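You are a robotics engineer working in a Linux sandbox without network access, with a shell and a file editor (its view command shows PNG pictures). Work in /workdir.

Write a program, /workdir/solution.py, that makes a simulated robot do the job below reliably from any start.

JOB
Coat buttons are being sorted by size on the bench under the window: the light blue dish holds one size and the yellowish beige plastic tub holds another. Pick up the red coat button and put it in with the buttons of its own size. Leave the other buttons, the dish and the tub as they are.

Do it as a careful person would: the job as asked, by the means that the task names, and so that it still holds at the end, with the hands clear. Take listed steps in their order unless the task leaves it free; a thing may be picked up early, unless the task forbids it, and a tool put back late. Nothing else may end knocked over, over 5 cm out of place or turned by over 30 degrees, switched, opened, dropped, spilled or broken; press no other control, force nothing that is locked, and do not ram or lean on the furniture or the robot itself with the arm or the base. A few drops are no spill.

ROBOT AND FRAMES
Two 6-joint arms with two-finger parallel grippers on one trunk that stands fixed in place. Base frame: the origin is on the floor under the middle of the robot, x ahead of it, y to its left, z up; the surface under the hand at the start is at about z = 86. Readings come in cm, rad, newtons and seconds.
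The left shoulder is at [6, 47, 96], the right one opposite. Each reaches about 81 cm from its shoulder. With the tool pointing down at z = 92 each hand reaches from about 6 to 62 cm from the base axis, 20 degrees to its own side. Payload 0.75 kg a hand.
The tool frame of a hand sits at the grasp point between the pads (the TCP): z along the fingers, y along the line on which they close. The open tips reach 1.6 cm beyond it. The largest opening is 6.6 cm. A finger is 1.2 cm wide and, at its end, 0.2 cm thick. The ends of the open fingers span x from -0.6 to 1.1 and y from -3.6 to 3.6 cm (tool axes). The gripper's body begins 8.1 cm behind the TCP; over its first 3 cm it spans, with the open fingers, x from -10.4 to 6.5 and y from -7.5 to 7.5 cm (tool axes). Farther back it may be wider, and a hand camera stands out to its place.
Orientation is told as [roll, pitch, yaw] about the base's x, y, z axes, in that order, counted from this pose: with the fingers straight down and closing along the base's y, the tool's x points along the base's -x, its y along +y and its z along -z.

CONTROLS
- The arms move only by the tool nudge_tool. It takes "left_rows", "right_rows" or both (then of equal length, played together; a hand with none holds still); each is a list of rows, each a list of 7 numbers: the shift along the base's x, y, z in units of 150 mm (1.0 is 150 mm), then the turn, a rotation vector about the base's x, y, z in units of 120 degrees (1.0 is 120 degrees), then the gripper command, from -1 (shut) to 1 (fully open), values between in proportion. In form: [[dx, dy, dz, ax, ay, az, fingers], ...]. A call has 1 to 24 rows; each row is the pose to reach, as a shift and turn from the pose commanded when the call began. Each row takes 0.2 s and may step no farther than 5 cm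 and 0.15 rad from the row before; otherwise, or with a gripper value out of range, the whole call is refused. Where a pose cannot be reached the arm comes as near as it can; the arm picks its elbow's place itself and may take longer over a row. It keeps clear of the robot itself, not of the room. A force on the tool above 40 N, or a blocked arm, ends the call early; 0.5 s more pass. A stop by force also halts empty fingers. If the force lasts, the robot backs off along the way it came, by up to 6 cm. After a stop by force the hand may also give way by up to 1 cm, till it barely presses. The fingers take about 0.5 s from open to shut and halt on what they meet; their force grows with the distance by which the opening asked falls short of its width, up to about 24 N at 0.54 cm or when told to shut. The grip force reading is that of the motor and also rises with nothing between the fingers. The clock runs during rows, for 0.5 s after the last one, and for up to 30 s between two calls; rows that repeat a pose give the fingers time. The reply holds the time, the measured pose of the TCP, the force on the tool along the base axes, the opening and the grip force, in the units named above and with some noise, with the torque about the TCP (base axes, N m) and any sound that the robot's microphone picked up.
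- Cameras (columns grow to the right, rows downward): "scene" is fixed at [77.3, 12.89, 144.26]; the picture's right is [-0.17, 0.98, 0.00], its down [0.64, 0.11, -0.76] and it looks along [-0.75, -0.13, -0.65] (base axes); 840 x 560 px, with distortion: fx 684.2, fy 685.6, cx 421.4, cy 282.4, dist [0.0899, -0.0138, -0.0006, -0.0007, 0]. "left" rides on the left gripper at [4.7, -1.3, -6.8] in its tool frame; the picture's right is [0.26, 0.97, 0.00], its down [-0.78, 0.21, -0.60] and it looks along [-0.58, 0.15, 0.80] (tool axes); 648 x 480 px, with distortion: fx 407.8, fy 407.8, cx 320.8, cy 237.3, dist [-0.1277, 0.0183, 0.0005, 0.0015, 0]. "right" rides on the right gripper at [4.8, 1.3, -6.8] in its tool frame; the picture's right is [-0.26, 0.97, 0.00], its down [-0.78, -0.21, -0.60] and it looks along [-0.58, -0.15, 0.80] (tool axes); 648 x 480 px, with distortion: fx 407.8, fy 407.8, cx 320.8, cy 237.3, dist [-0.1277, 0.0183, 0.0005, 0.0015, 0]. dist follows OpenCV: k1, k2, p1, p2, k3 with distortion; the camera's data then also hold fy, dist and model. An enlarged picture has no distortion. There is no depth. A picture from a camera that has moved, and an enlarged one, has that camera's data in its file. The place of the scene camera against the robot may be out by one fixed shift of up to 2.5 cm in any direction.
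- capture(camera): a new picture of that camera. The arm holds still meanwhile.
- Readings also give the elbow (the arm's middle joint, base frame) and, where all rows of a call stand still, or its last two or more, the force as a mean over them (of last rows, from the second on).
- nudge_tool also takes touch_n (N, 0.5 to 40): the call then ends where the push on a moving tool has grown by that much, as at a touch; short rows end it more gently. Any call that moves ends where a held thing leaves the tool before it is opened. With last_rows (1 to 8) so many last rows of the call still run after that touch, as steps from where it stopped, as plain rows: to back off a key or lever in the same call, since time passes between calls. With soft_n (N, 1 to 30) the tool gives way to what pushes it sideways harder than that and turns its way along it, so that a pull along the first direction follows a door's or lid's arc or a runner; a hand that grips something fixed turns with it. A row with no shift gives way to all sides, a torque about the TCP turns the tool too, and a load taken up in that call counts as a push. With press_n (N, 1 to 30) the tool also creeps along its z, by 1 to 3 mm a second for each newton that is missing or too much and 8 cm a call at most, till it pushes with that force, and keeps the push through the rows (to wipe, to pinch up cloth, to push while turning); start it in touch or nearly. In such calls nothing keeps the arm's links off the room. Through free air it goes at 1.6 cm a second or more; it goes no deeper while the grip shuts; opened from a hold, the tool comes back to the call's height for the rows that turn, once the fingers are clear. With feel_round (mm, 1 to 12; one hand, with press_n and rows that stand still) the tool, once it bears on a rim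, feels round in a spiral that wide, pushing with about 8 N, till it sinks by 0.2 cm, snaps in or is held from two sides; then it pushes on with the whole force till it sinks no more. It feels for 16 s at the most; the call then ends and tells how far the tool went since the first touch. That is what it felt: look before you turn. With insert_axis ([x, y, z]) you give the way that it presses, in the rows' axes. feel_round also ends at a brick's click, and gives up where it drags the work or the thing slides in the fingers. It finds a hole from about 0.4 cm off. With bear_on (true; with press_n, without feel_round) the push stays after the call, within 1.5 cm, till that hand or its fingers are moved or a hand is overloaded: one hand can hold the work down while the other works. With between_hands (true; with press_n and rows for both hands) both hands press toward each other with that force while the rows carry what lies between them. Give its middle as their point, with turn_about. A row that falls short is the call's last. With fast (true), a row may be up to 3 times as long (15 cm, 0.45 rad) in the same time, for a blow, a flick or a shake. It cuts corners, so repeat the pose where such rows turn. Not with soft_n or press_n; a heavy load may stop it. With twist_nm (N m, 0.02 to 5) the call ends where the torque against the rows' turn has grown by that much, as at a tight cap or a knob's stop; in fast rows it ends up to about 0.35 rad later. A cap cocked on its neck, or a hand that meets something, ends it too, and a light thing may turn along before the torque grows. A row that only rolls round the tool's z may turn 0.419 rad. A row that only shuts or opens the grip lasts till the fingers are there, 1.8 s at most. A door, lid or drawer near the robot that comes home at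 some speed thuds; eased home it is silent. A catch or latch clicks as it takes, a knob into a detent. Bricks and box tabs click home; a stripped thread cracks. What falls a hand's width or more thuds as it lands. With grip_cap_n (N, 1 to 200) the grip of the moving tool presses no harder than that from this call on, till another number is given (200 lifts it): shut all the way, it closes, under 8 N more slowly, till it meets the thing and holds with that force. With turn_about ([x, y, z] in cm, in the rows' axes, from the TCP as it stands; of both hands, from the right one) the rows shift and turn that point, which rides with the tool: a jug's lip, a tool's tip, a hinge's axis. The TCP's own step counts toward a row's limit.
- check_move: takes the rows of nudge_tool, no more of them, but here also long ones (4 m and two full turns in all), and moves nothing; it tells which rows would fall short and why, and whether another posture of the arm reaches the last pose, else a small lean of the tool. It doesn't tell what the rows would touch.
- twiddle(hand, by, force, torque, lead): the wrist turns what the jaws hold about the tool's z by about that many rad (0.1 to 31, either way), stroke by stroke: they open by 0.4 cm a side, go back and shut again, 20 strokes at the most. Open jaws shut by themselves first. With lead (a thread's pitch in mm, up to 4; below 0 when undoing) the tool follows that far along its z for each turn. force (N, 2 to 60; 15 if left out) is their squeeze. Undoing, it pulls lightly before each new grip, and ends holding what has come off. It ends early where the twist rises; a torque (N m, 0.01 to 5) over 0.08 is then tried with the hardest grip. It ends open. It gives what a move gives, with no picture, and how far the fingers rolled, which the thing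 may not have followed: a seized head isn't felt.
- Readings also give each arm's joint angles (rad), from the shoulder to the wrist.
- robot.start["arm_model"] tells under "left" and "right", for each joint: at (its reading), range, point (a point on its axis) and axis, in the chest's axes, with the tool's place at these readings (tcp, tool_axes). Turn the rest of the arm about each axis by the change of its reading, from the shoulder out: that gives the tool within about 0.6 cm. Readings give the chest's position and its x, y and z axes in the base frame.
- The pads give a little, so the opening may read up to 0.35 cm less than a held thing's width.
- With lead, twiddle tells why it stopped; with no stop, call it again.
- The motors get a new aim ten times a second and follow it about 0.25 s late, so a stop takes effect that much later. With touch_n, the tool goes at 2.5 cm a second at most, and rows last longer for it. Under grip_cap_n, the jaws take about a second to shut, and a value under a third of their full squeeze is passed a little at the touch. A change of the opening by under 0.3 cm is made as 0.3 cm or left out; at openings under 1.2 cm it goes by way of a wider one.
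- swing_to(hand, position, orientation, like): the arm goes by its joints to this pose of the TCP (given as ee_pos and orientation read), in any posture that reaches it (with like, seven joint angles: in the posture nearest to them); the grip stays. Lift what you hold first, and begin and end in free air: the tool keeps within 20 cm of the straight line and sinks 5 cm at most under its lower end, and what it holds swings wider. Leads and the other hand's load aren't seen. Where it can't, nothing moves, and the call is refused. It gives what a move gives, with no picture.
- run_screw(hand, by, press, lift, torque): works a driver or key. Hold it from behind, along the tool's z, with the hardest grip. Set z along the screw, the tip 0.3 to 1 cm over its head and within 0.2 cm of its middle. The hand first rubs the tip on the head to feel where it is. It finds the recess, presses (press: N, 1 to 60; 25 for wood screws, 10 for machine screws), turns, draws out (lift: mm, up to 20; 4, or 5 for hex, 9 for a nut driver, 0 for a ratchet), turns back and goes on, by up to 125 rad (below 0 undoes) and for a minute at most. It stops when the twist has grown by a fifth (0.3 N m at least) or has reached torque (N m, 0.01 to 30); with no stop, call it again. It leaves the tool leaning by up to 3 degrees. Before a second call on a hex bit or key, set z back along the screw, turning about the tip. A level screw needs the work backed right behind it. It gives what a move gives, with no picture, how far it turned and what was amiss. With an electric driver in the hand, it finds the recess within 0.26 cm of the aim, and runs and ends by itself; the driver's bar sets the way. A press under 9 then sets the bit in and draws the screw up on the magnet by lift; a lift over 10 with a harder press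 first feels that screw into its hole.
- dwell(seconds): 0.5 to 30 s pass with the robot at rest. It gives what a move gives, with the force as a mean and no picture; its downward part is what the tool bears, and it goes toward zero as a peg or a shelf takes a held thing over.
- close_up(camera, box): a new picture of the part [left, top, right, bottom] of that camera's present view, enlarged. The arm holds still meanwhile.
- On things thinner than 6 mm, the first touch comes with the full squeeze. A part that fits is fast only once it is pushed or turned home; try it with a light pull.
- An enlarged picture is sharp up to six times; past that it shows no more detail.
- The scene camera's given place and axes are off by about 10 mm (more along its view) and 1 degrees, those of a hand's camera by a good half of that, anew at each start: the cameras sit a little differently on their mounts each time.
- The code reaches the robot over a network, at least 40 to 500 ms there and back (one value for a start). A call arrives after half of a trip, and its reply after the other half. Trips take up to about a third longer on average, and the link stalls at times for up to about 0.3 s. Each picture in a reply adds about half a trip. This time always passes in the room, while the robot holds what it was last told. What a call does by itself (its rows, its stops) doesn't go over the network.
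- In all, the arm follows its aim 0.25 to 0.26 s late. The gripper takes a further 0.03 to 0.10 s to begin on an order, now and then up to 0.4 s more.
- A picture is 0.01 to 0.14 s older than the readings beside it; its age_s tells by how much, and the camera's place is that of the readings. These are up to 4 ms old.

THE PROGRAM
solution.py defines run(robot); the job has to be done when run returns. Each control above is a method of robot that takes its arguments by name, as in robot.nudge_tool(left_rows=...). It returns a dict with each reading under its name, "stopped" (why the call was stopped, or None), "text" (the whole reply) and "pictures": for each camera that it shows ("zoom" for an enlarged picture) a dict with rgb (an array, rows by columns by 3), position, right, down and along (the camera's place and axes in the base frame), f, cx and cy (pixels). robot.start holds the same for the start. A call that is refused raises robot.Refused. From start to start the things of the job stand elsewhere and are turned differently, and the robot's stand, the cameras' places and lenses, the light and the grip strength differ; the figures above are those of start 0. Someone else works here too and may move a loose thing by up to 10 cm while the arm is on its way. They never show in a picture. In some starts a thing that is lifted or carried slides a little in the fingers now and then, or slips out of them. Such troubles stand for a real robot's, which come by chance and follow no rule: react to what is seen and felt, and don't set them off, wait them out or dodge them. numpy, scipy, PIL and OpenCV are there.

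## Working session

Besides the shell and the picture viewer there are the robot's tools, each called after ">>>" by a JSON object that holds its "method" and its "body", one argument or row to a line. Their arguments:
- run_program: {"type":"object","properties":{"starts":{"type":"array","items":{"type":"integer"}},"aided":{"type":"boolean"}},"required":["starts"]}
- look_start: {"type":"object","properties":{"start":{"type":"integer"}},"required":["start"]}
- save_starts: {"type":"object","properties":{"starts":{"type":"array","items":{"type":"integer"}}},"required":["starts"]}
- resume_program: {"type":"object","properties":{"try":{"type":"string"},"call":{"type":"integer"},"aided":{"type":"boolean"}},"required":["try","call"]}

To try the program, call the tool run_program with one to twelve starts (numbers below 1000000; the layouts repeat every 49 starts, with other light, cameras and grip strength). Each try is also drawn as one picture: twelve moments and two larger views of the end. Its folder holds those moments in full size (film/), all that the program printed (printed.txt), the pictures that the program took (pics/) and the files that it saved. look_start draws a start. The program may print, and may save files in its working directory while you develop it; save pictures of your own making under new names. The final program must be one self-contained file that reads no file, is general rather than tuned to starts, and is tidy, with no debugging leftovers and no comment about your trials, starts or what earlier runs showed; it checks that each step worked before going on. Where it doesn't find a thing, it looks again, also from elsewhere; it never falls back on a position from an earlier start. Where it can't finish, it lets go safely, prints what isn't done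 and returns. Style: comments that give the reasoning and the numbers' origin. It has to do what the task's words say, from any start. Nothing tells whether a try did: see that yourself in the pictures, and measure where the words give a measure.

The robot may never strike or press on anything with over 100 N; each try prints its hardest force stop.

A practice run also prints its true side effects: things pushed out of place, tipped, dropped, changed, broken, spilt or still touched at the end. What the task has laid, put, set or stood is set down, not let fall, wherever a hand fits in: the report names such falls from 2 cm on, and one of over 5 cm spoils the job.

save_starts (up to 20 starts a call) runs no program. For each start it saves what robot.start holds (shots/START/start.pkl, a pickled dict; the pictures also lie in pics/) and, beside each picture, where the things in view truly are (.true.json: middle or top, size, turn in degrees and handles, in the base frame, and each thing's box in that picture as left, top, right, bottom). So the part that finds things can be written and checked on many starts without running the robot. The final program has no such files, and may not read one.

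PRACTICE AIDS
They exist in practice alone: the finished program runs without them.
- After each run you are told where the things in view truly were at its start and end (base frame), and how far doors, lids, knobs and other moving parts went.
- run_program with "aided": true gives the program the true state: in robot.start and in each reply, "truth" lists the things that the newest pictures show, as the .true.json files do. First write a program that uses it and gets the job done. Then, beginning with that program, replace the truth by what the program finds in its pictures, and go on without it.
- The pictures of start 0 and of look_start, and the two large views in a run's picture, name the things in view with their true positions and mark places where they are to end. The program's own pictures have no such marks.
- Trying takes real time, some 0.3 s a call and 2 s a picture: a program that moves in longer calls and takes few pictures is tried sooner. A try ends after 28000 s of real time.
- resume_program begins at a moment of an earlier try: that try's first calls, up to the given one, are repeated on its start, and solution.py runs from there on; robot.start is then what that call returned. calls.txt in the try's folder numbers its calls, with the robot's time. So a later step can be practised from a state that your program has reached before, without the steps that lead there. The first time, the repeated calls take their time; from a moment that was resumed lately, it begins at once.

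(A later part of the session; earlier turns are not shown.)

```bash
cd /workdir && cat src/d_world.py dev/logwrap.py dev/rep.py
```

```text
# ---------------------------------------------------------------------------------------------
# What is known

class World:
    """Where the things are and how the arms err, kept as one Kalman filter over all pictures."""

    # The spread of each unknown before it is seen.
    # An arm: its six joints' offsets (together the stated 2 to 6 degrees, most of it in the wrist), then
    # turn and shift of its camera on the mount (stated: a good half of 1 degree and 1 cm).
    ARM = [0.015] * 3 + [0.04] * 3 + [0.005] * 3 + [0.5] * 3
    SPREAD = {"left": ARM, "right": ARM,
              "wobble": [0.007] * 3 + [0.2] * 3 + [0.05],       # turn, shift, opening: new in each picture
              "dish": [10, 10, 1], "tub": [10, 10, 1],          # x, y, yaw
              "red": [10, 10], "size": [0.5]}                   # x, y; the red button's diameter

    def __init__(self):
        ends = np.cumsum([len(spread) for spread in self.SPREAD.values()])
        self.slot = {name: slice(end - len(spread), end) for (name, spread), end in zip(self.SPREAD.items(), ends)}
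        self.state = np.zeros(ends[-1])
        self.cov = np.diag(np.concatenate(list(self.SPREAD.values())) ** 2)
        self.known = set()
        self.glimpses = {}      # share and place of a thing that has shown too little of itself to be fitted
        self.others = {name: [] for name in TRAYS}      # each tray's buttons: x, y in its axes, diameter
        self.bare = np.zeros(PLAN.shape[:2])            # the pictures' votes for bare bench, less those against
        self.front = np.zeros(len(PLAN))                # their votes for each row of PLAN as its front edge

    def __getitem__(self, name):
        return self.state[self.slot[name]]

    def forgetting(self, name, value):
        """State and covariance with all that was learnt about one unknown replaced by a guess."""
        state, cov, slot = self.state.copy(), self.cov.copy(), self.slot[name]
        state[slot], cov[slot], cov[:, slot] = value, 0, 0
        cov[slot, slot] = np.diag(np.square(self.SPREAD[name]))
        return state, cov

    def tool(self, arm, state=None):
        """Where the TCP truly is, and the true tool axes."""
        state = self.state if state is None else state
        tcp, axes = arm.chain(arm.q + state[self.slot[arm.hand]][:6])[2:]
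        wobble = state[self.slot["wobble"]]
        return tcp + wobble[3:6], turn(wobble[:3]) @ axes

    def posture(self, arm, tcp, axes):
        """The readings at which the tool truly has this pose."""
        wobble = self["wobble"]
        return arm.solve(tcp - wobble[3:6], turn(-wobble[:3]) @ axes) - self[arm.hand][:6]

    def scene(self, arm, name, state):
        """The camera's true pose, and a thing's convex parts."""
        tcp, axes = self.tool(arm, state)
        error = state[self.slot[arm.hand]]
        pose = tcp + axes @ (arm.mount[0] + error[9:]), axes @ turn(error[6:9]) @ arm.mount[1]
        if name == "fingers":
            width = arm.width + state[self.slot["wobble"]][6]
            return pose, [finger_shape(width, side) @ axes.T + tcp for side in (-1, 1)]
        if name == "red":
            disc = prism(circle(state[self.slot["size"]][0] / 2), THICK)
            return pose, [disc + [*state[self.slot["red"]], self.level(state[self.slot["red"]])]]
        return pose, [placed(tray_shape(name), state[self.slot[name]])]

    def fit(self, view, arm, name, reach, guess=None, moved=False):
        """Snap a thing's outline to the edges within `reach` px, and learn from it if it fits.

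        The outline starts at `guess`, if given. With `moved`, the thing's earlier place is forgotten.
        """
        prior, cov = self.forgetting(name, guess) if moved else (self.state, self.cov)
        state, firmness = prior.copy(), np.linalg.inv(cov)
        if guess is not None:
            state[self.slot[name]] = guess
        steps = 1e-3 * np.sqrt(np.diag(cov))
        # An edge is good to 1.5 px. The tub's colour is so near the bench's that whole sides may slip.
        blur, trust = (4.0, 0.25) if name == "tub" else (1.5, 1.0)
        for reach in np.round(np.geomspace(reach, 2 * blur, 6)):
            pose, parts = self.scene(arm, name, state)
            matches, visible = [], 0
            for part in parts:
                mixes, normals = view.outline(part, pose)
                edges, found, seen = view.edges(name, view.project(mixes @ part, pose), normals, reach)
                if name == "fingers":       # the outline's far end is where the model ends, not the finger
                    seen &= mixes[:, :4].sum(axis=1) > 0.1
                if name == "tub":           # its foot fades into its shadow
                    seen &= mixes @ part[:, 2] > BENCH + 2.5
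                visible += seen.sum()
                matches.append([array[found & seen] for array in (mixes, edges, normals)])

            def misses(trial):
                pose, parts = self.scene(arm, name, trial)
                return np.concatenate([((view.project(mixes @ part, pose) - edges) * normals).sum(axis=1)
                                       for part, (mixes, edges, normals) in zip(parts, matches)])

            miss = misses(state)
            if len(miss) < 16:
                return False
            slopes = np.array([misses(state + step) - miss for step in np.diag(steps)]).T / steps
            change = np.zeros(len(state))
            for _ in range(4):
                weights = trust / (max(blur, reach / 4) ** 2 + 3 * (miss + slopes @ change) ** 2)   # Cauchy
                total = firmness + slopes.T @ (slopes * weights[:, None])
                change = np.linalg.solve(total, firmness @ (prior - state) - slopes.T @ (weights * miss))
            state += change
        share = (abs(misses(state)) < blur).sum() / visible
        surprise = (state - prior) @ firmness @ (state - prior)
        self.report = name, visible, share, surprise
        # A picture fixes about seven numbers, so chance gives a surprise over 30 once in 10000 times.
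        if share < 0.75 or surprise > 30:
            return False
        self.state, self.cov = state, np.linalg.inv(total)
        self.glimpses.pop(name, None)
        view.fitted.add(name)
        view.pose = self.scene(arm, name, state)[0]
        return True

    def learn(self, view, arm):
        """Fit all that a picture from this arm's camera shows."""
        self.state, self.cov = self.forgetting("wobble", 0)
        self.fit_fingers(view, arm)
        view.pose = self.scene(arm, "fingers", self.state)[0]
        tcp, axes = self.tool(arm)
        in_hand = [finger_shape(arm.width, side, 7.0) @ axes.T + tcp for side in (-1, 1)]
        if arm.holding:
            in_hand.append(prism(circle(self["size"][0] / 2 + 0.5), THICK) + tcp + axes @ TIP)
        view.hidden = view.cover(in_hand, 8)
        # The readings may be out by 1.2 cm at the fingertips and by 4 degrees farther off.
        reach = max(1.2 / (view.pose[0][2] - BENCH), 0.07) * view.focus[0]
        for name in [*TRAYS] + ["red"] * (not arm.holding):
            if name not in self.known or not self.fit(view, arm, name, reach):
                self.find_anew(view, arm, name)
        for name in view.fitted & set(TRAYS):
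            self.note_buttons(view, name)
        if view.fitted - {"fingers"}:
            self.survey(view, arm)

    def note_buttons(self, view, tray):
        """Add the buttons that a picture shows in a tray: glare or a finger may hide one in any of them."""
        pose, others = self[tray], self.others[tray]
        for middle, diameter, _ in view.buttons_in(tray, pose):
            if "red" in view.fitted and np.linalg.norm(middle - self["red"]) < 1:
                continue
            seen = np.r_[(middle - pose[:2]) @ about(2, pose[2])[:2, :2], diameter]
            same = [other for other in others if np.linalg.norm(other[:2] - seen[:2]) < diameter / 2]
            if same:
                same[0] += (seen - same[0]) / 3
            else:
                others.append(seen)

    def survey(self, view, arm):
        """Let a picture vote on where the bench is bare, and on where its front edge runs."""
        things = self.known - set(HANDS)
        low = view.cover([self.scene(arm, name, self.state)[1][0] for name in things], 12)
        for name in {"dish", "red"} - things:
            low |= ndimage.binary_dilation(view.mask[name], iterations=6)
        pixels = view.project(PLAN + UP * (BENCH + 0.5))
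        # Widening all else by 2 px keeps thin legs on the plan. Older votes fade, so that a thing that
        # has been moved comes to show where it is now.
        votes = view.pick(np.where(ndimage.binary_erosion(view.wood | low, iterations=2, border_value=1), 1, -1), pixels, 0)
        self.bare += votes - 0.2 * abs(votes) * self.bare
        # The floor is of wood too. Level with a thing there is bench, and it goes on to the first edge.
        start = int((max(self[name][0] for name in things) - PLAN[0, 0, 0]) / CELL)
        calm = view.pick(view.calm() & ~low, pixels, np.nan)[start::-1]
        ends = (calm > 0.5).argmin(axis=0)
        seen = (ends > 0) & np.isfinite(calm[ends, np.arange(len(ends))])
        np.add.at(self.front, start - ends[seen], 1)

    def fit_fingers(self, view, arm):
        # The camera may sit 1.5 cm off on its mount, which is 60 px at the fingertips.
        if self.fit(view, arm, "fingers", 10 if arm.hand in self.known else 60):
            self.known.add(arm.hand)

    def find_anew(self, view, arm, name):
        """Search the whole picture for a thing that hasn't been seen yet, or may have been moved."""
        if name == "red":
            guess, size, share = next(iter(view.red_discs()), (None, None, 0))
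            if share and name not in self.known:
                self.state, self.cov = self.forgetting("size", size)
        else:
            guess, share = view.find_tray(name)
        note("      anew", name, guess, share)
        tries = [False, True] if name in self.known else [True]
        # A third of a tray holds two sides or more, which fix its pose; a tenth is worth a second look.
        if share > 0.35 and any(self.fit(view, arm, name, 28, guess, moved) for moved in tries):
            self.known.add(name)
        elif share > self.glimpses.get(name, [0.1])[0]:
            self.glimpses[name] = share, guess[:2]

    def beyond(self, name, points):
        """How far these points lie outside a tray's outline, in plan; below 0 within it."""
        pose = self[name]
        over = abs((points[..., :2] - pose[:2]) @ about(2, pose[2])[:2, :2]) - np.divide(TRAYS[name][:2], 2)
        return np.linalg.norm(np.maximum(over, 0), axis=-1) + np.minimum(over.max(axis=-1), 0)

    def tray_at(self, point):
        return next((name for name in TRAYS if name in self.known and self.beyond(name, point) < 0), None)

    def level(self, point):
        """The height of what a button would lie on at this place."""
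        return BENCH + (FLOOR if self.tray_at(point) else 0)

    def low_room(self, points):
        """The distance from these points to the nearest wall of a tray, or button in one."""
        room = np.full(points.shape[:-1], np.inf)
        above = points[..., 2] - BENCH
        for name in self.known & set(TRAYS):
            aside = abs(self.beyond(name, points) + WALL / 2) - WALL / 2
            room = np.minimum(room, np.hypot(np.maximum(aside, 0), np.maximum(above - TRAYS[name][2], 0)))
            for x, y, diameter in self.others[name]:
                aside = np.linalg.norm((points - placed([x, y, 0], self[name]))[..., :2], axis=-1) - diameter / 2
                room = np.minimum(room, np.hypot(np.maximum(aside, 0), np.maximum(above - FLOOR - THICK, 0)))
        return room

    def on_bench(self):
        """The cells of PLAN behind the bench's front edge: the row with most votes before the nearest thing."""
        nearest = min(self[name][0] for name in self.known - set(HANDS)) if self.known - set(HANDS) else 99
        votes = ndimage.uniform_filter1d(self.front, 3) * (PLAN[:, 0, 0] < nearest)
        return PLAN[..., 0] > (PLAN[votes.argmax(), 0, 0] + 1 if votes.max() > 3 else nearest)

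    def tall(self):
        """The cells of PLAN on which something else stands; how high it is, the pictures don't tell."""
        return ndimage.binary_opening((self.bare < 0) & self.on_bench() & (self.tray_room(PLAN) > 2), np.ones((2, 2)))

    def tray_room(self, points):
        rooms = [self.beyond(name, points) for name in self.known & set(TRAYS)]
        return np.min(rooms + [np.full(points.shape[:-1], 99.0)], axis=0)


def distance_to(cells, points):
    """The distance in plan from points to the nearest of these cells of PLAN."""
    field = ndimage.distance_transform_edt(~cells) * CELL if cells.any() else np.full(cells.shape, 99.0)
    index = np.moveaxis((points[..., :2] - PLAN[0, 0, :2]) / CELL, -1, 0)
    return ndimage.map_coordinates(field, index, order=1, mode="nearest")




# ---- development only: log every call
_run = run
_out = []
def note(*a):
    _out.append(' '.join(np.array2string(np.asarray(x, float), precision=2, suppress_small=True, max_line_width=200) if isinstance(x, (np.ndarray, float)) or (isinstance(x, list) and x and isinstance(x[0], float)) else str(x) for x in a))
_fit = World.fit
def _f(s, v, a, n, *k):
    s.report = None; ok = _fit(s, v, a, n, *k)
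    _fits.append(f"{n[:3]}{'+' if ok else '-'}" + ('%d/%.2f/%.0f' % s.report[1:] if s.report else '')); return ok
_fits = []; World.fit = _f
_learn = World.learn
def _l(s, v, a):
    _fits.clear(); _learn(s, v, a); note('   fits', a.hand, ' '.join(_fits))
World.learn = _l
_print = print
def print(*a):
    _print(*a); note('PRINT', *a)
def run(robot):
    import pickle
    log = [('start', {}, robot.start)]
    class Wrap:
        start = robot.start; Refused = robot.Refused
        def __getattr__(s, name):
            def call(**kw):
                r = getattr(robot, name)(**kw); log.append((name, kw, r))
                if name == 'capture': note('   call', len(log) - 1)
                return r
            return call
    try: _run(Wrap())
    finally:
        pickle.dump(log, open('log.pkl', 'wb')); open('out.txt', 'w').write('\n'.join(_out) + '\n')
# short report of runs
import sys,re,subprocess
for r in sys.argv[1:]:
    t=open(r+'/out.txt').read().split('\n'); print('==',r,'looks',sum(l.startswith('look') for l in t))
    o=[]
    for l in t:
        if l.startswith('touch'):
            v=re.findall(r'-?[\d.]+',l); o.append('%.2f'%float(v[2])); last=l
        else:
            if o: print('   touch',*o,'| xy',*re.findall(r'-?[\d.]+',last)[:2]); o=[]
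            if re.match('arms|pick|offset|grip|lay|STOP|PRINT Try|PRINT Not',l): print('  ',l[:140])
```

>>> {"method": "run_program", "body": {
  "starts": [4]
}}

```text
start 4: the program ran to its end; ended at 224 s after 146 calls; force stops 9, the hardest at 40 N; side effects: none; picture: runs/015_start4/film.png
truly, at the start (base frame, cm): coat button middle [50.5, 1.7, 86.2], turned -104.0 degrees; capsule dish top [67.6, -5.0, 86.3], turned 0.0 degrees; shoe dryer air dial middle [31.0, -51.5, 89.7], turned to 0.0 degrees (shut 0.0, open 90.0); coat button middle [63.6, -5.0, 86.6], turned 0.0 degrees; camera shutter button middle [68.6, 13.0, 103.6], slid to -0.0 (shut 0.0, open 0.2); coat button middle [63.6, -29.0, 86.6], turned 0.0 degrees; capsule dish middle [67.6, -5.0, 87.5], turned 0.0 degrees; peg tub middle [67.6, -29.0, 88.5], turned 0.0 degrees
truly, at the end (base frame, cm): coat button middle [67.2, -5.3, 86.6], turned -111.0 degrees; capsule dish top [67.8, -5.2, 86.3], turned 1.0 degrees; coat button middle [63.7, -5.2, 86.6], turned 1.0 degrees; capsule dish middle [67.8, -5.2, 87.5], turned 1.0 degrees; camera shutter button middle [68.6, 13.0, 103.6], slid to -0.0 (shut 0.0, open 0.2); coat button middle [71.7, -5.1, 86.6], turned 1.0 degrees; coat button middle [63.6, -29.0, 86.6], turned 0.0 degrees; peg tub middle [67.6, -29.0, 88.5], turned 0.0 degrees; camera power switch middle [76.1, 13.0, 103.9], turned to -7.0 degrees (shut -7.0, open 7.0); coat button middle [71.6, -29.0, 86.6], turned 0.0 degrees; camera middle [72.6, 12.0, 94.6], turned -180.0 degrees; camera lens cap middle [72.9, 19.4, 99.2], turned to 0.0 degrees (shut 0.0, open 110.0)
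truly, parts that move: shoe dryer air dial turns from 0 (shut) to 90 (open) degrees: 0 at the start, 0 to 0 on the way, 0 at the end; camera shutter button slides from 0 (shut) to 2 (open) mm: -0 at the start, -0 to -0 on the way, -0 at the end; camera power switch turns from -7 (shut) to 7 (open) degrees: -7 at the start, -7 to -7 on the way, -7 at the end; camera lens cap turns from 0 (shut) to 110 (open) degrees: 0 at the start, 0 to 0 on the way, 0 at the end; shoe dryer lid turns from 0 (shut) to 80 (open) degrees: -0 at the start, -0 to -0 on the way, -0 at the end
The red button is 2.9 cm across; 2.9 cm in the dish, 2.0 cm in the tub
Trying again: the button has slipped from between the fingers.
Trying again: the right arm was stopped in row 14 (right hand): the arm was blocked; the commanded pose is now the measured one.
Trying again: the right arm was stopped in row 4 (right hand): the force on the tool passed its limit at 40 N (the readings are from after the stop); the commanded pose is now the measured one.
Trying again: the right arm was stopped in row 5 (right hand): the force on the tool passed its limit at 40 N (the readings are from after the stop); the commanded pose is now the measured one.
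Trying again: the right arm was stopped in row 2 (right hand): the force on the tool passed its limit at 40 N (the readings are from after the stop); the commanded pose is now the measured one.
Trying again: the right arm was stopped in row 1 (right hand): the force on the tool passed its limit at 40 N (the readings are from after the stop); the commanded pose is now the measured one.
The red button lies in the dish.
```

```bash
cd /workdir && python3 dev/rep.py runs/015_start4; cat runs/015_start4/calls.txt | cut -c1-200 | sed -n 30,150p
```

```text
== runs/015_start4 looks 18
   arms 55.62 71.25
   pick [51.45  2.43 86.    1.03  0.49] 5.22
   touch 0.62 0.65 0.46 0.23 0.28 0.22 0.11 0.04 0.05 0.06 | xy 0. 0.
   offset 0.29 -0.11 0.06
   grip 2.73
   lay [67.84 -5.47 87.6   0.79  0.8 ] 48.26
   STOP [0.53 1.08 0.56 0.3  0.77 2.77] stopped in row 5 (right hand): the held thing left the tool; the commanded pose is now the measured one
   PRINT Trying again: the button has slipped from between the fingers.
   STOP [0.54 0.96 0.17 0.21 1.39 0.19] stopped in row 3 (right hand): the force on the tool passed its limit at 40 N (the readings are from af
   STOP [ 0.18  1.08  0.27  1.6   1.22 -0.41] stopped in row 2 (right hand): the arm was blocked (upper arm on something outside); the commande
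   STOP [ 0.26  0.99  0.22  1.23  1.28 -0.8 ] stopped in row 2 (right hand): the arm was blocked (upper arm on something outside); the commande
   STOP [ 0.38  0.97  0.21  0.55  1.43 -1.7 ] stopped in row 15 (right hand): the force on the tool passed its limit at 40 N (the readings are 
   STOP [ 0.38  1.02  0.2   0.54  1.44 -1.69] stopped in row 2 (right hand): the force on the tool passed its limit at 40 N (the readings are f
   STOP [ 0.48  0.91  0.2   0.06  1.57 -2.69] stopped in row 14 (right hand): the arm was blocked; the commanded pose is now the measured one
   PRINT Trying again: the right arm was stopped in row 14 (right hand): the arm was blocked; the commanded pose is now the measured one.
   STOP [ 0.51  1.    0.21 -0.01  1.65 -2.76] stopped in row 4 (right hand): the force on the tool passed its limit at 40 N (the readings are f
   PRINT Trying again: the right arm was stopped in row 4 (right hand): the force on the tool passed its limit at 40 N (the readings are from a
   STOP [ 0.56  0.93  0.19 -0.12  1.82 -2.73] stopped in row 5 (right hand): the force on the tool passed its limit at 40 N (the readings are f
   PRINT Trying again: the right arm was stopped in row 5 (right hand): the force on the tool passed its limit at 40 N (the readings are from a
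   STOP [ 0.56  0.98  0.2  -0.11  1.86 -2.74] stopped in row 2 (right hand): the force on the tool passed its limit at 40 N (the readings are f
   PRINT Trying again: the right arm was stopped in row 2 (right hand): the force on the tool passed its limit at 40 N (the readings are from a
   STOP [ 0.57  0.84  0.2  -0.07  2.01 -2.72] stopped in row 3 (right hand): the force on the tool passed its limit at 40 N (the readings are f
   STOP [ 0.58  0.94  0.2  -0.07  2.12 -2.73] stopped in row 1 (right hand): the force on the tool passed its limit at 40 N (the readings are f
   STOP [ 0.58  0.93  0.21 -0.07  2.14 -2.73] stopped in row 1 (right hand): the arm was blocked; the commanded pose is now the measured one
   STOP [ 0.58  0.99  0.2  -0.07  2.17 -2.73] stopped in row 1 (right hand): the force on the tool passed its limit at 40 N (the readings are f
   PRINT Trying again: the right arm was stopped in row 1 (right hand): the force on the tool passed its limit at 40 N (the readings are from a
30 58.8 s nudge_tool
31 60.2 s nudge_tool
32 61.4 s nudge_tool
33 62.7 s nudge_tool
34 63.9 s nudge_tool
35 65.1 s nudge_tool
36 66.4 s nudge_tool
37 67.6 s nudge_tool
38 68.8 s nudge_tool
39 70.0 s nudge_tool
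40 71.3 s nudge_tool
41 71.4 s capture
42 75.3 s nudge_tool
43 78.0 s nudge_tool
44 79.4 s nudge_tool
45 80.7 s nudge_tool
46 81.9 s nudge_tool
47 85.9 s nudge_tool
48 87.1 s nudge_tool
49 87.3 s capture
50 90.1 s nudge_tool
51 93.0 s nudge_tool
52 95.0 s nudge_tool
53 98.1 s nudge_tool
54 99.7 s nudge_tool
55 103.4 s nudge_tool
56 104.8 s nudge_tool
57 106.6 s nudge_tool
58 107.7 s nudge_tool
59 109.5 s nudge_tool
60 111.2 s nudge_tool
61 112.8 s nudge_tool
62 114.0 s nudge_tool
63 115.3 s nudge_tool
64 116.7 s nudge_tool
65 116.8 s capture
66 119.0 s nudge_tool
67 120.2 s nudge_tool
68 121.5 s nudge_tool
69 122.7 s nudge_tool
70 123.9 s nudge_tool
71 125.1 s nudge_tool
72 126.3 s nudge_tool
73 126.5 s capture
74 129.0 s nudge_tool
75 130.3 s nudge_tool
76 131.5 s nudge_tool
77 132.7 s nudge_tool
78 133.9 s nudge_tool
79 135.2 s nudge_tool
80 136.4 s nudge_tool
81 136.5 s capture
82 138.7 s nudge_tool
83 139.9 s nudge_tool
84 141.1 s nudge_tool
85 142.3 s nudge_tool
86 143.6 s nudge_tool
87 144.8 s nudge_tool
88 146.0 s nudge_tool
89 146.1 s capture
90 147.5 s nudge_tool
91 148.7 s nudge_tool
92 149.9 s nudge_tool
93 151.2 s nudge_tool
94 152.4 s nudge_tool
95 153.6 s nudge_tool
96 154.8 s nudge_tool
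97 154.9 s capture
98 156.3 s nudge_tool
99 157.6 s nudge_tool
100 158.8 s nudge_tool
101 160.0 s nudge_tool
102 161.2 s nudge_tool
103 162.5 s nudge_tool
104 163.7 s nudge_tool
105 163.8 s capture
106 169.0 s nudge_tool
107 171.0 s nudge_tool
108 171.8 s nudge_tool
109 172.7 s nudge_tool
110 173.9 s nudge_tool
111 175.3 s nudge_tool
112 176.6 s nudge_tool
113 177.8 s nudge_tool
114 179.0 s nudge_tool
115 179.1 s capture
116 183.7 s nudge_tool
117 184.8 s nudge_tool
118 185.7 s nudge_tool
119 186.5 s nudge_tool
120 187.3 s nudge_tool
121 188.5 s nudge_tool
122 189.8 s nudge_tool
123 191.1 s nudge_tool
124 192.3 s nudge_tool
125 192.4 s capture
126 194.2 s nudge_tool
127 195.1 s nudge_tool
128 197.2 s nudge_tool
129 198.0 s nudge_tool
130 201.5 s nudge_tool
131 202.3 s nudge_tool
132 205.7 s nudge_tool
133 207.6 s nudge_tool
134 209.2 s nudge_tool
135 210.2 s nudge_tool
136 211.8 s nudge_tool
137 213.1 s nudge_tool
138 214.5 s nudge_tool
139 215.2 s nudge_tool
140 216.0 s nudge_tool
141 217.6 s nudge_tool
142 218.8 s nudge_tool
143 220.1 s nudge_tool
144 222.6 s nudge_tool
145 223.8 s nudge_tool
146 223.9 s capture
```

View /workdir/runs/015_start4/film.png

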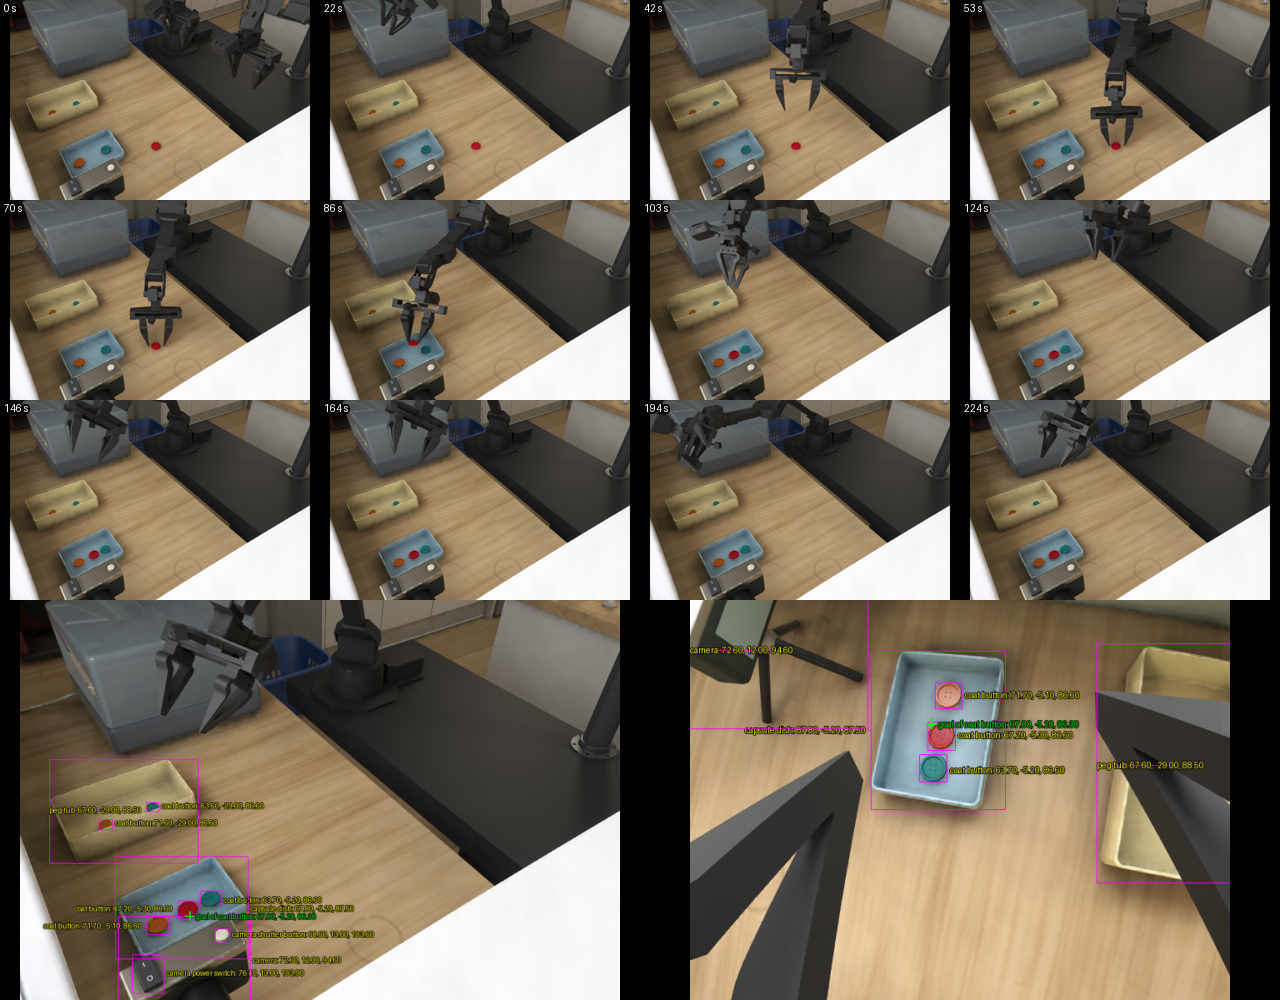

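```bash
cd /workdir && cat dev/calls.py; python3 dev/calls.py runs/015_start4 42 66; sed -n '/lay/,$p' runs/015_start4/out.txt | cut -c1-170 | head -70
```

```text
exec(open('dev/off.py').read())
def note(*a): pass
r=sys.argv[1]; lo,hi=int(sys.argv[2]),int(sys.argv[3])
L=pickle.load(open(r+'/log.pkl','rb')); J=Job(Fake(L[0][2]))
for i,(name,kw,rep) in enumerate(L):
    if name=='nudge_tool':
        h=list(kw)[0][:-5]; a=J.arms[h]; a.read(rep); t,R=a.chain(a.q)[2:]
        rows=np.array(list(kw.values())[0])
        if lo<=i<=hi: print(i,h[0],len(rows),'cmd',rows[-1,:3]*15,'tip',t+R@TIP,'hd/ln %.2f %.2f'%(np.arctan2(R[1,0],R[0,0]),np.arcsin(R[2,0])),'q',a.q,'F',np.round(rep[h+'_force']),'w',a.width,'STOP' if rep['stopped'] else '')
    elif lo<=i<=hi: print(i,name)
42 r 8 cmd [0. 0. 0.] tip [50.29  1.17 85.91] hd/ln 1.00 0.44 q [0.79 0.9  0.83 0.15 1.   2.86] F [-2. -1.  8.] w 2.73 
43 r 7 cmd [0.32 0.32 4.33] tip [50.47  1.02 86.54] hd/ln 1.00 0.44 q [0.78 0.89 0.82 0.15 1.01 2.86] F [ 3.  4. -8.] w 2.73 
44 r 4 cmd [-0.48 -0.86  3.38] tip [50.23  0.43 90.22] hd/ln 1.01 0.45 q [0.78 0.82 0.82 0.15 1.07 2.86] F [ 3.  3. -6.] w 2.73 
45 r 3 cmd [-0.17 -0.09 -0.27] tip [50.23  0.44 90.35] hd/ln 1.01 0.45 q [0.78 0.82 0.82 0.15 1.07 2.86] F [20. 21. -1.] w 2.73 
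46 r 3 cmd [-0.17 -0.09 -0.39] tip [50.01  0.19 89.96] hd/ln 1.00 0.44 q [0.78 0.82 0.84 0.15 1.06 2.87] F [24. 24.  1.] w 2.73 
47 r 17 cmd [16.43 -6.85 -1.85] tip [66.59 -6.34 90.22] hd/ln 0.76 0.75 q [0.54 1.03 0.55 0.25 0.85 2.81] F [-29. -16.  -1.] w 2.7 
48 r 3 cmd [ 0.12  0.25 -0.45] tip [66.76 -6.14 89.62] hd/ln 0.75 0.76 q [0.54 1.05 0.53 0.26 0.84 2.81] F [-28. -15.  -1.] w 2.7 
49 capture
50 r 5 cmd [ 0.18  0.2  -2.9 ] tip [67.04 -5.8  86.92] hd/ln 0.75 0.77 q [0.53 1.08 0.56 0.3  0.77 2.77] F [-22. -12.  -4.] w 0.96 STOP
51 r 8 cmd [0. 0. 0.] tip [66.99 -5.82 86.96] hd/ln 0.75 0.77 q [0.53 1.08 0.56 0.3  0.77 2.77] F [-19. -10.  -2.] w 1.89 
52 r 7 cmd [-1.72 -1.78 11.54] tip [65.43 -7.07 96.52] hd/ln 0.75 0.76 q [0.53 0.93 0.54 0.27 0.95 2.82] F [-4. -1. -9.] w 1.89 
53 r 8 cmd [0. 0. 0.] tip [65.44 -7.04 96.59] hd/ln 0.75 0.76 q [0.53 0.93 0.54 0.27 0.95 2.82] F [7. 4. 4.] w 6.6 
54 r 5 cmd [-2.32 -2.18  7.85] tip [ 63.62  -9.   104.79] hd/ln 0.76 0.77 q [0.52 0.81 0.5  0.25 1.1  2.85] F [-5. -3. -9.] w 6.6 
55 r 20 cmd [0. 0. 0.] tip [ 63.39  -9.46 107.16] hd/ln 2.49 -0.04 q [0.5  0.89 0.25 0.27 1.28 1.16] F [-6. -3. -2.] w 6.6 
56 r 20 cmd [0. 0. 0.] tip [ 63.31  -9.7  107.97] hd/ln 2.74 -0.28 q [0.5  0.89 0.22 0.26 1.3  0.82] F [-7. -2.  1.] w 6.6 
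57 r 16 cmd [-15.35   2.87   4.97] tip [ 63.13  -9.78 107.84] hd/ln -3.00 -0.62 q [0.51 0.93 0.15 0.24 1.35 0.25] F [5. 2. 6.] w 6.6 
58 r 4 cmd [-4.48  4.1   3.81] tip [ 61.84  -8.6  104.17] hd/ln -2.87 -0.56 q [0.54 0.96 0.17 0.21 1.39 0.19] F [12.  7.  7.] w 6.6 STOP
59 r 20 cmd [-8.73  2.91  5.27] tip [ 60.15  -7.86 104.34] hd/ln -2.19 -0.62 q [ 0.56  0.94  0.18  0.2   1.44 -0.35] F [ 3.  1. -4.] w 6.6 
60 r 10 cmd [-4.52 -0.07  1.8 ] tip [ 57.97  -7.73 106.14] hd/ln -1.64 -0.51 q [ 0.58  0.9   0.19  0.19  1.5  -0.8 ] F [ 2.  1. -6.] w 6.6 
61 r 5 cmd [-5.19  3.2   4.14] tip [ 52.85  -4.24 110.65] hd/ln -1.25 -0.41 q [ 0.7   0.56  0.7   0.12  1.19 -1.07] F [16. 12.  7.] w 6.6 
62 r 3 cmd [-0.99 -1.64  0.47] tip [ 51.74  -5.69 111.17] hd/ln -1.28 -0.38 q [ 0.7   0.52  0.74  0.1   1.24 -1.05] F [23. 20. 12.] w 6.6 
63 r 3 cmd [-0.26 -0.46 -0.4 ] tip [ 51.43  -6.21 110.85] hd/ln -1.29 -0.37 q [ 0.7   0.52  0.74  0.09  1.27 -1.05] F [18. 15.  8.] w 6.6 
64 r 3 cmd [-0.02 -0.03 -0.03] tip [ 51.43  -6.21 110.85] hd/ln -1.29 -0.37 q [ 0.7   0.52  0.74  0.09  1.27 -1.05] F [17. 15.  7.] w 6.6 
65 capture
66 r 5 cmd [-2.52 -0.38 -0.17] tip [ 48.94  -6.95 110.7 ] hd/ln -1.27 -0.36 q [ 0.72  0.41  0.93  0.09  1.21 -1.06] F [20. 16. 11.] w 6.6 
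lay [67.84 -5.47 87.6   0.79  0.8 ] 48.26
   call 49
      anew tub [ 69.  -25.5  -1.4] 2.1118342e-16
   fits right fin+151/0.88/0 dis+194/1.00/4 tub-
look ['dish', 'fingers'] [67.58 -5.95 90.26  0.79  0.79] [51.62  1.63] [2.82]
STOP [0.53 1.08 0.56 0.3  0.77 2.77] stopped in row 5 (right hand): the held thing left the tool; the commanded pose is now the measured one
PRINT Trying again: the button has slipped from between the fingers.
STOP [0.54 0.96 0.17 0.21 1.39 0.19] stopped in row 3 (right hand): the force on the tool passed its limit at 40 N (the readings are from after the stop); the commanded p
   call 65
      anew dish [71.5  -3.   -1.57] 3.660662e-16
      anew tub [89.5   3.5   1.05] 0.030661337
      anew red None 0
   fits right fin+173/0.90/0 dis- tub- red-
look ['fingers'] [ 52.29  -5.85 111.31  -1.27  -0.37] [51.62  1.63] [2.82]
   call 73
      anew dish [71.5  -7.    1.31] 4.7603257e-16
      anew tub [89.5   0.    1.05] 0.021436816
      anew red None 0
   fits right fin+173/0.92/0 dis- tub- red-
look ['fingers'] [ 49.45  -7.   110.95  -1.26  -0.34] [51.62  1.63] [2.82]
   call 81
      anew tub [ 89.5  -13.     1.22] 0.11968532
      anew red [68.37 -4.97] 0.91
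   fits right fin+173/1.00/0 dis+179/0.85/9 tub- red- red- red+26/1.00/0
look ['dish', 'fingers', 'red'] [ 51.93 -16.78 111.22  -1.58  -0.28] [68.23 -5.14] [2.83]
   call 89
      anew dish [74.5 -6.5 -1.4] 3.3970206e-16
      anew tub [89.5  11.    1.31] 0.21956299
      anew red None 0
   fits right fin+173/0.76/0 dis- tub- red-
look ['fingers'] [ 62.82 -11.98 113.36  -1.41  -0.45] [68.23 -5.14] [2.83]
   call 97
      anew dish [77.5  -4.5   1.48] 3.9591058e-16
      anew tub [89.5   6.5   1.22] 0.08956101
      anew red None 0
   fits right fin+173/0.79/0 dis- tub- red-
look ['fingers'] [ 62.73 -11.95 114.21  -1.4   -0.46] [68.23 -5.14] [2.83]
   call 105
      anew dish [76.   -5.   -1.57] 4.311073e-16
      anew tub [89.5   3.    1.13] 0.06203712
      anew red None 0
   fits right fin+173/0.77/0 dis- tub- red-
look ['fingers'] [ 62.69 -11.96 113.41  -1.42  -0.47] [68.23 -5.14] [2.83]
   call 115
      anew tub [ 68.  -28.5   0. ] 0.3160664
   fits right fin+173/0.93/0 dis+120/0.97/8 tub-99/0.32/1 red+19/1.00/3
look ['dish', 'fingers', 'red'] [ 61.5  -13.94 112.95   1.71   0.05] [68.26 -5.09] [2.83]
   call 125
      anew dish [86.5  -3.5  -0.96] 5.843056e-17
      anew tub [89.5  21.   -1.22] 0.005191468
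      anew red None 0
   fits right fin+173/0.87/0 dis- tub- red-
look ['fingers'] [ 66.91 -15.92 113.81   3.    -0.83] [68.26 -5.09] [2.83]
STOP [ 0.18  1.08  0.27  1.6   1.22 -0.41] stopped in row 2 (right hand): the arm was blocked (upper arm on something outside); the commanded pose is now the measured one
STOP [ 0.26  0.99  0.22  1.23  1.28 -0.8 ] stopped in row 2 (right hand): the arm was blocked (upper arm on something outside); the commanded pose is now the measured one
STOP [ 0.38  0.97  0.21  0.55  1.43 -1.7 ] stopped in row 15 (right hand): the force on the tool passed its limit at 40 N (the readings are from after the stop); the comm
STOP [ 0.38  1.02  0.2   0.54  1.44 -1.69] stopped in row 2 (right hand): the force on the tool passed its limit at 40 N (the readings are from after the stop); the comma
STOP [ 0.48  0.91  0.2   0.06  1.57 -2.69] stopped in row 14 (right hand): the arm was blocked; the commanded pose is now the measured one
PRINT Trying again: the right arm was stopped in row 14 (right hand): the arm was blocked; the commanded pose is now the measured one.
STOP [ 0.51  1.    0.21 -0.01  1.65 -2.76] stopped in row 4 (right hand): the force on the tool passed its limit at 40 N (the readings are from after the stop); the comma
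PRINT Trying again: the right arm was stopped in row 4 (right hand): the force on the tool passed its limit at 40 N (the readings are from after the stop); the commanded 
STOP [ 0.56  0.93  0.19 -0.12  1.82 -2.73] stopped in row 5 (right hand): the force on the tool passed its limit at 40 N (the readings are from after the stop); the comma
PRINT Trying again: the right arm was stopped in row 5 (right hand): the force on the tool passed its limit at 40 N (the readings are from after the stop); the commanded 
STOP [ 0.56  0.98  0.2  -0.11  1.86 -2.74] stopped in row 2 (right hand): the force on the tool passed its limit at 40 N (the readings are from after the stop); the comma
PRINT Trying again: the right arm was stopped in row 2 (right hand): the force on the tool passed its limit at 40 N (the readings are from after the stop); the commanded 
STOP [ 0.57  0.84  0.2  -0.07  2.01 -2.72] stopped in row 3 (right hand): the force on the tool passed its limit at 40 N (the readings are from after the stop); the comma
STOP [ 0.58  0.94  0.2  -0.07  2.12 -2.73] stopped in row 1 (right hand): the force on the tool passed its limit at 40 N (the readings are from after the stop); the comma
STOP [ 0.58  0.93  0.21 -0.07  2.14 -2.73] stopped in row 1 (right hand): the arm was blocked; the commanded pose is now the measured one
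STOP [ 0.58  0.99  0.2  -0.07  2.17 -2.73] stopped in row 1 (right hand): the force on the tool passed its limit at 40 N (the readings are from after the stop); the comma
PRINT Trying again: the right arm was stopped in row 1 (right hand): the force on the tool passed its limit at 40 N (the readings are from after the stop); the commanded 
```

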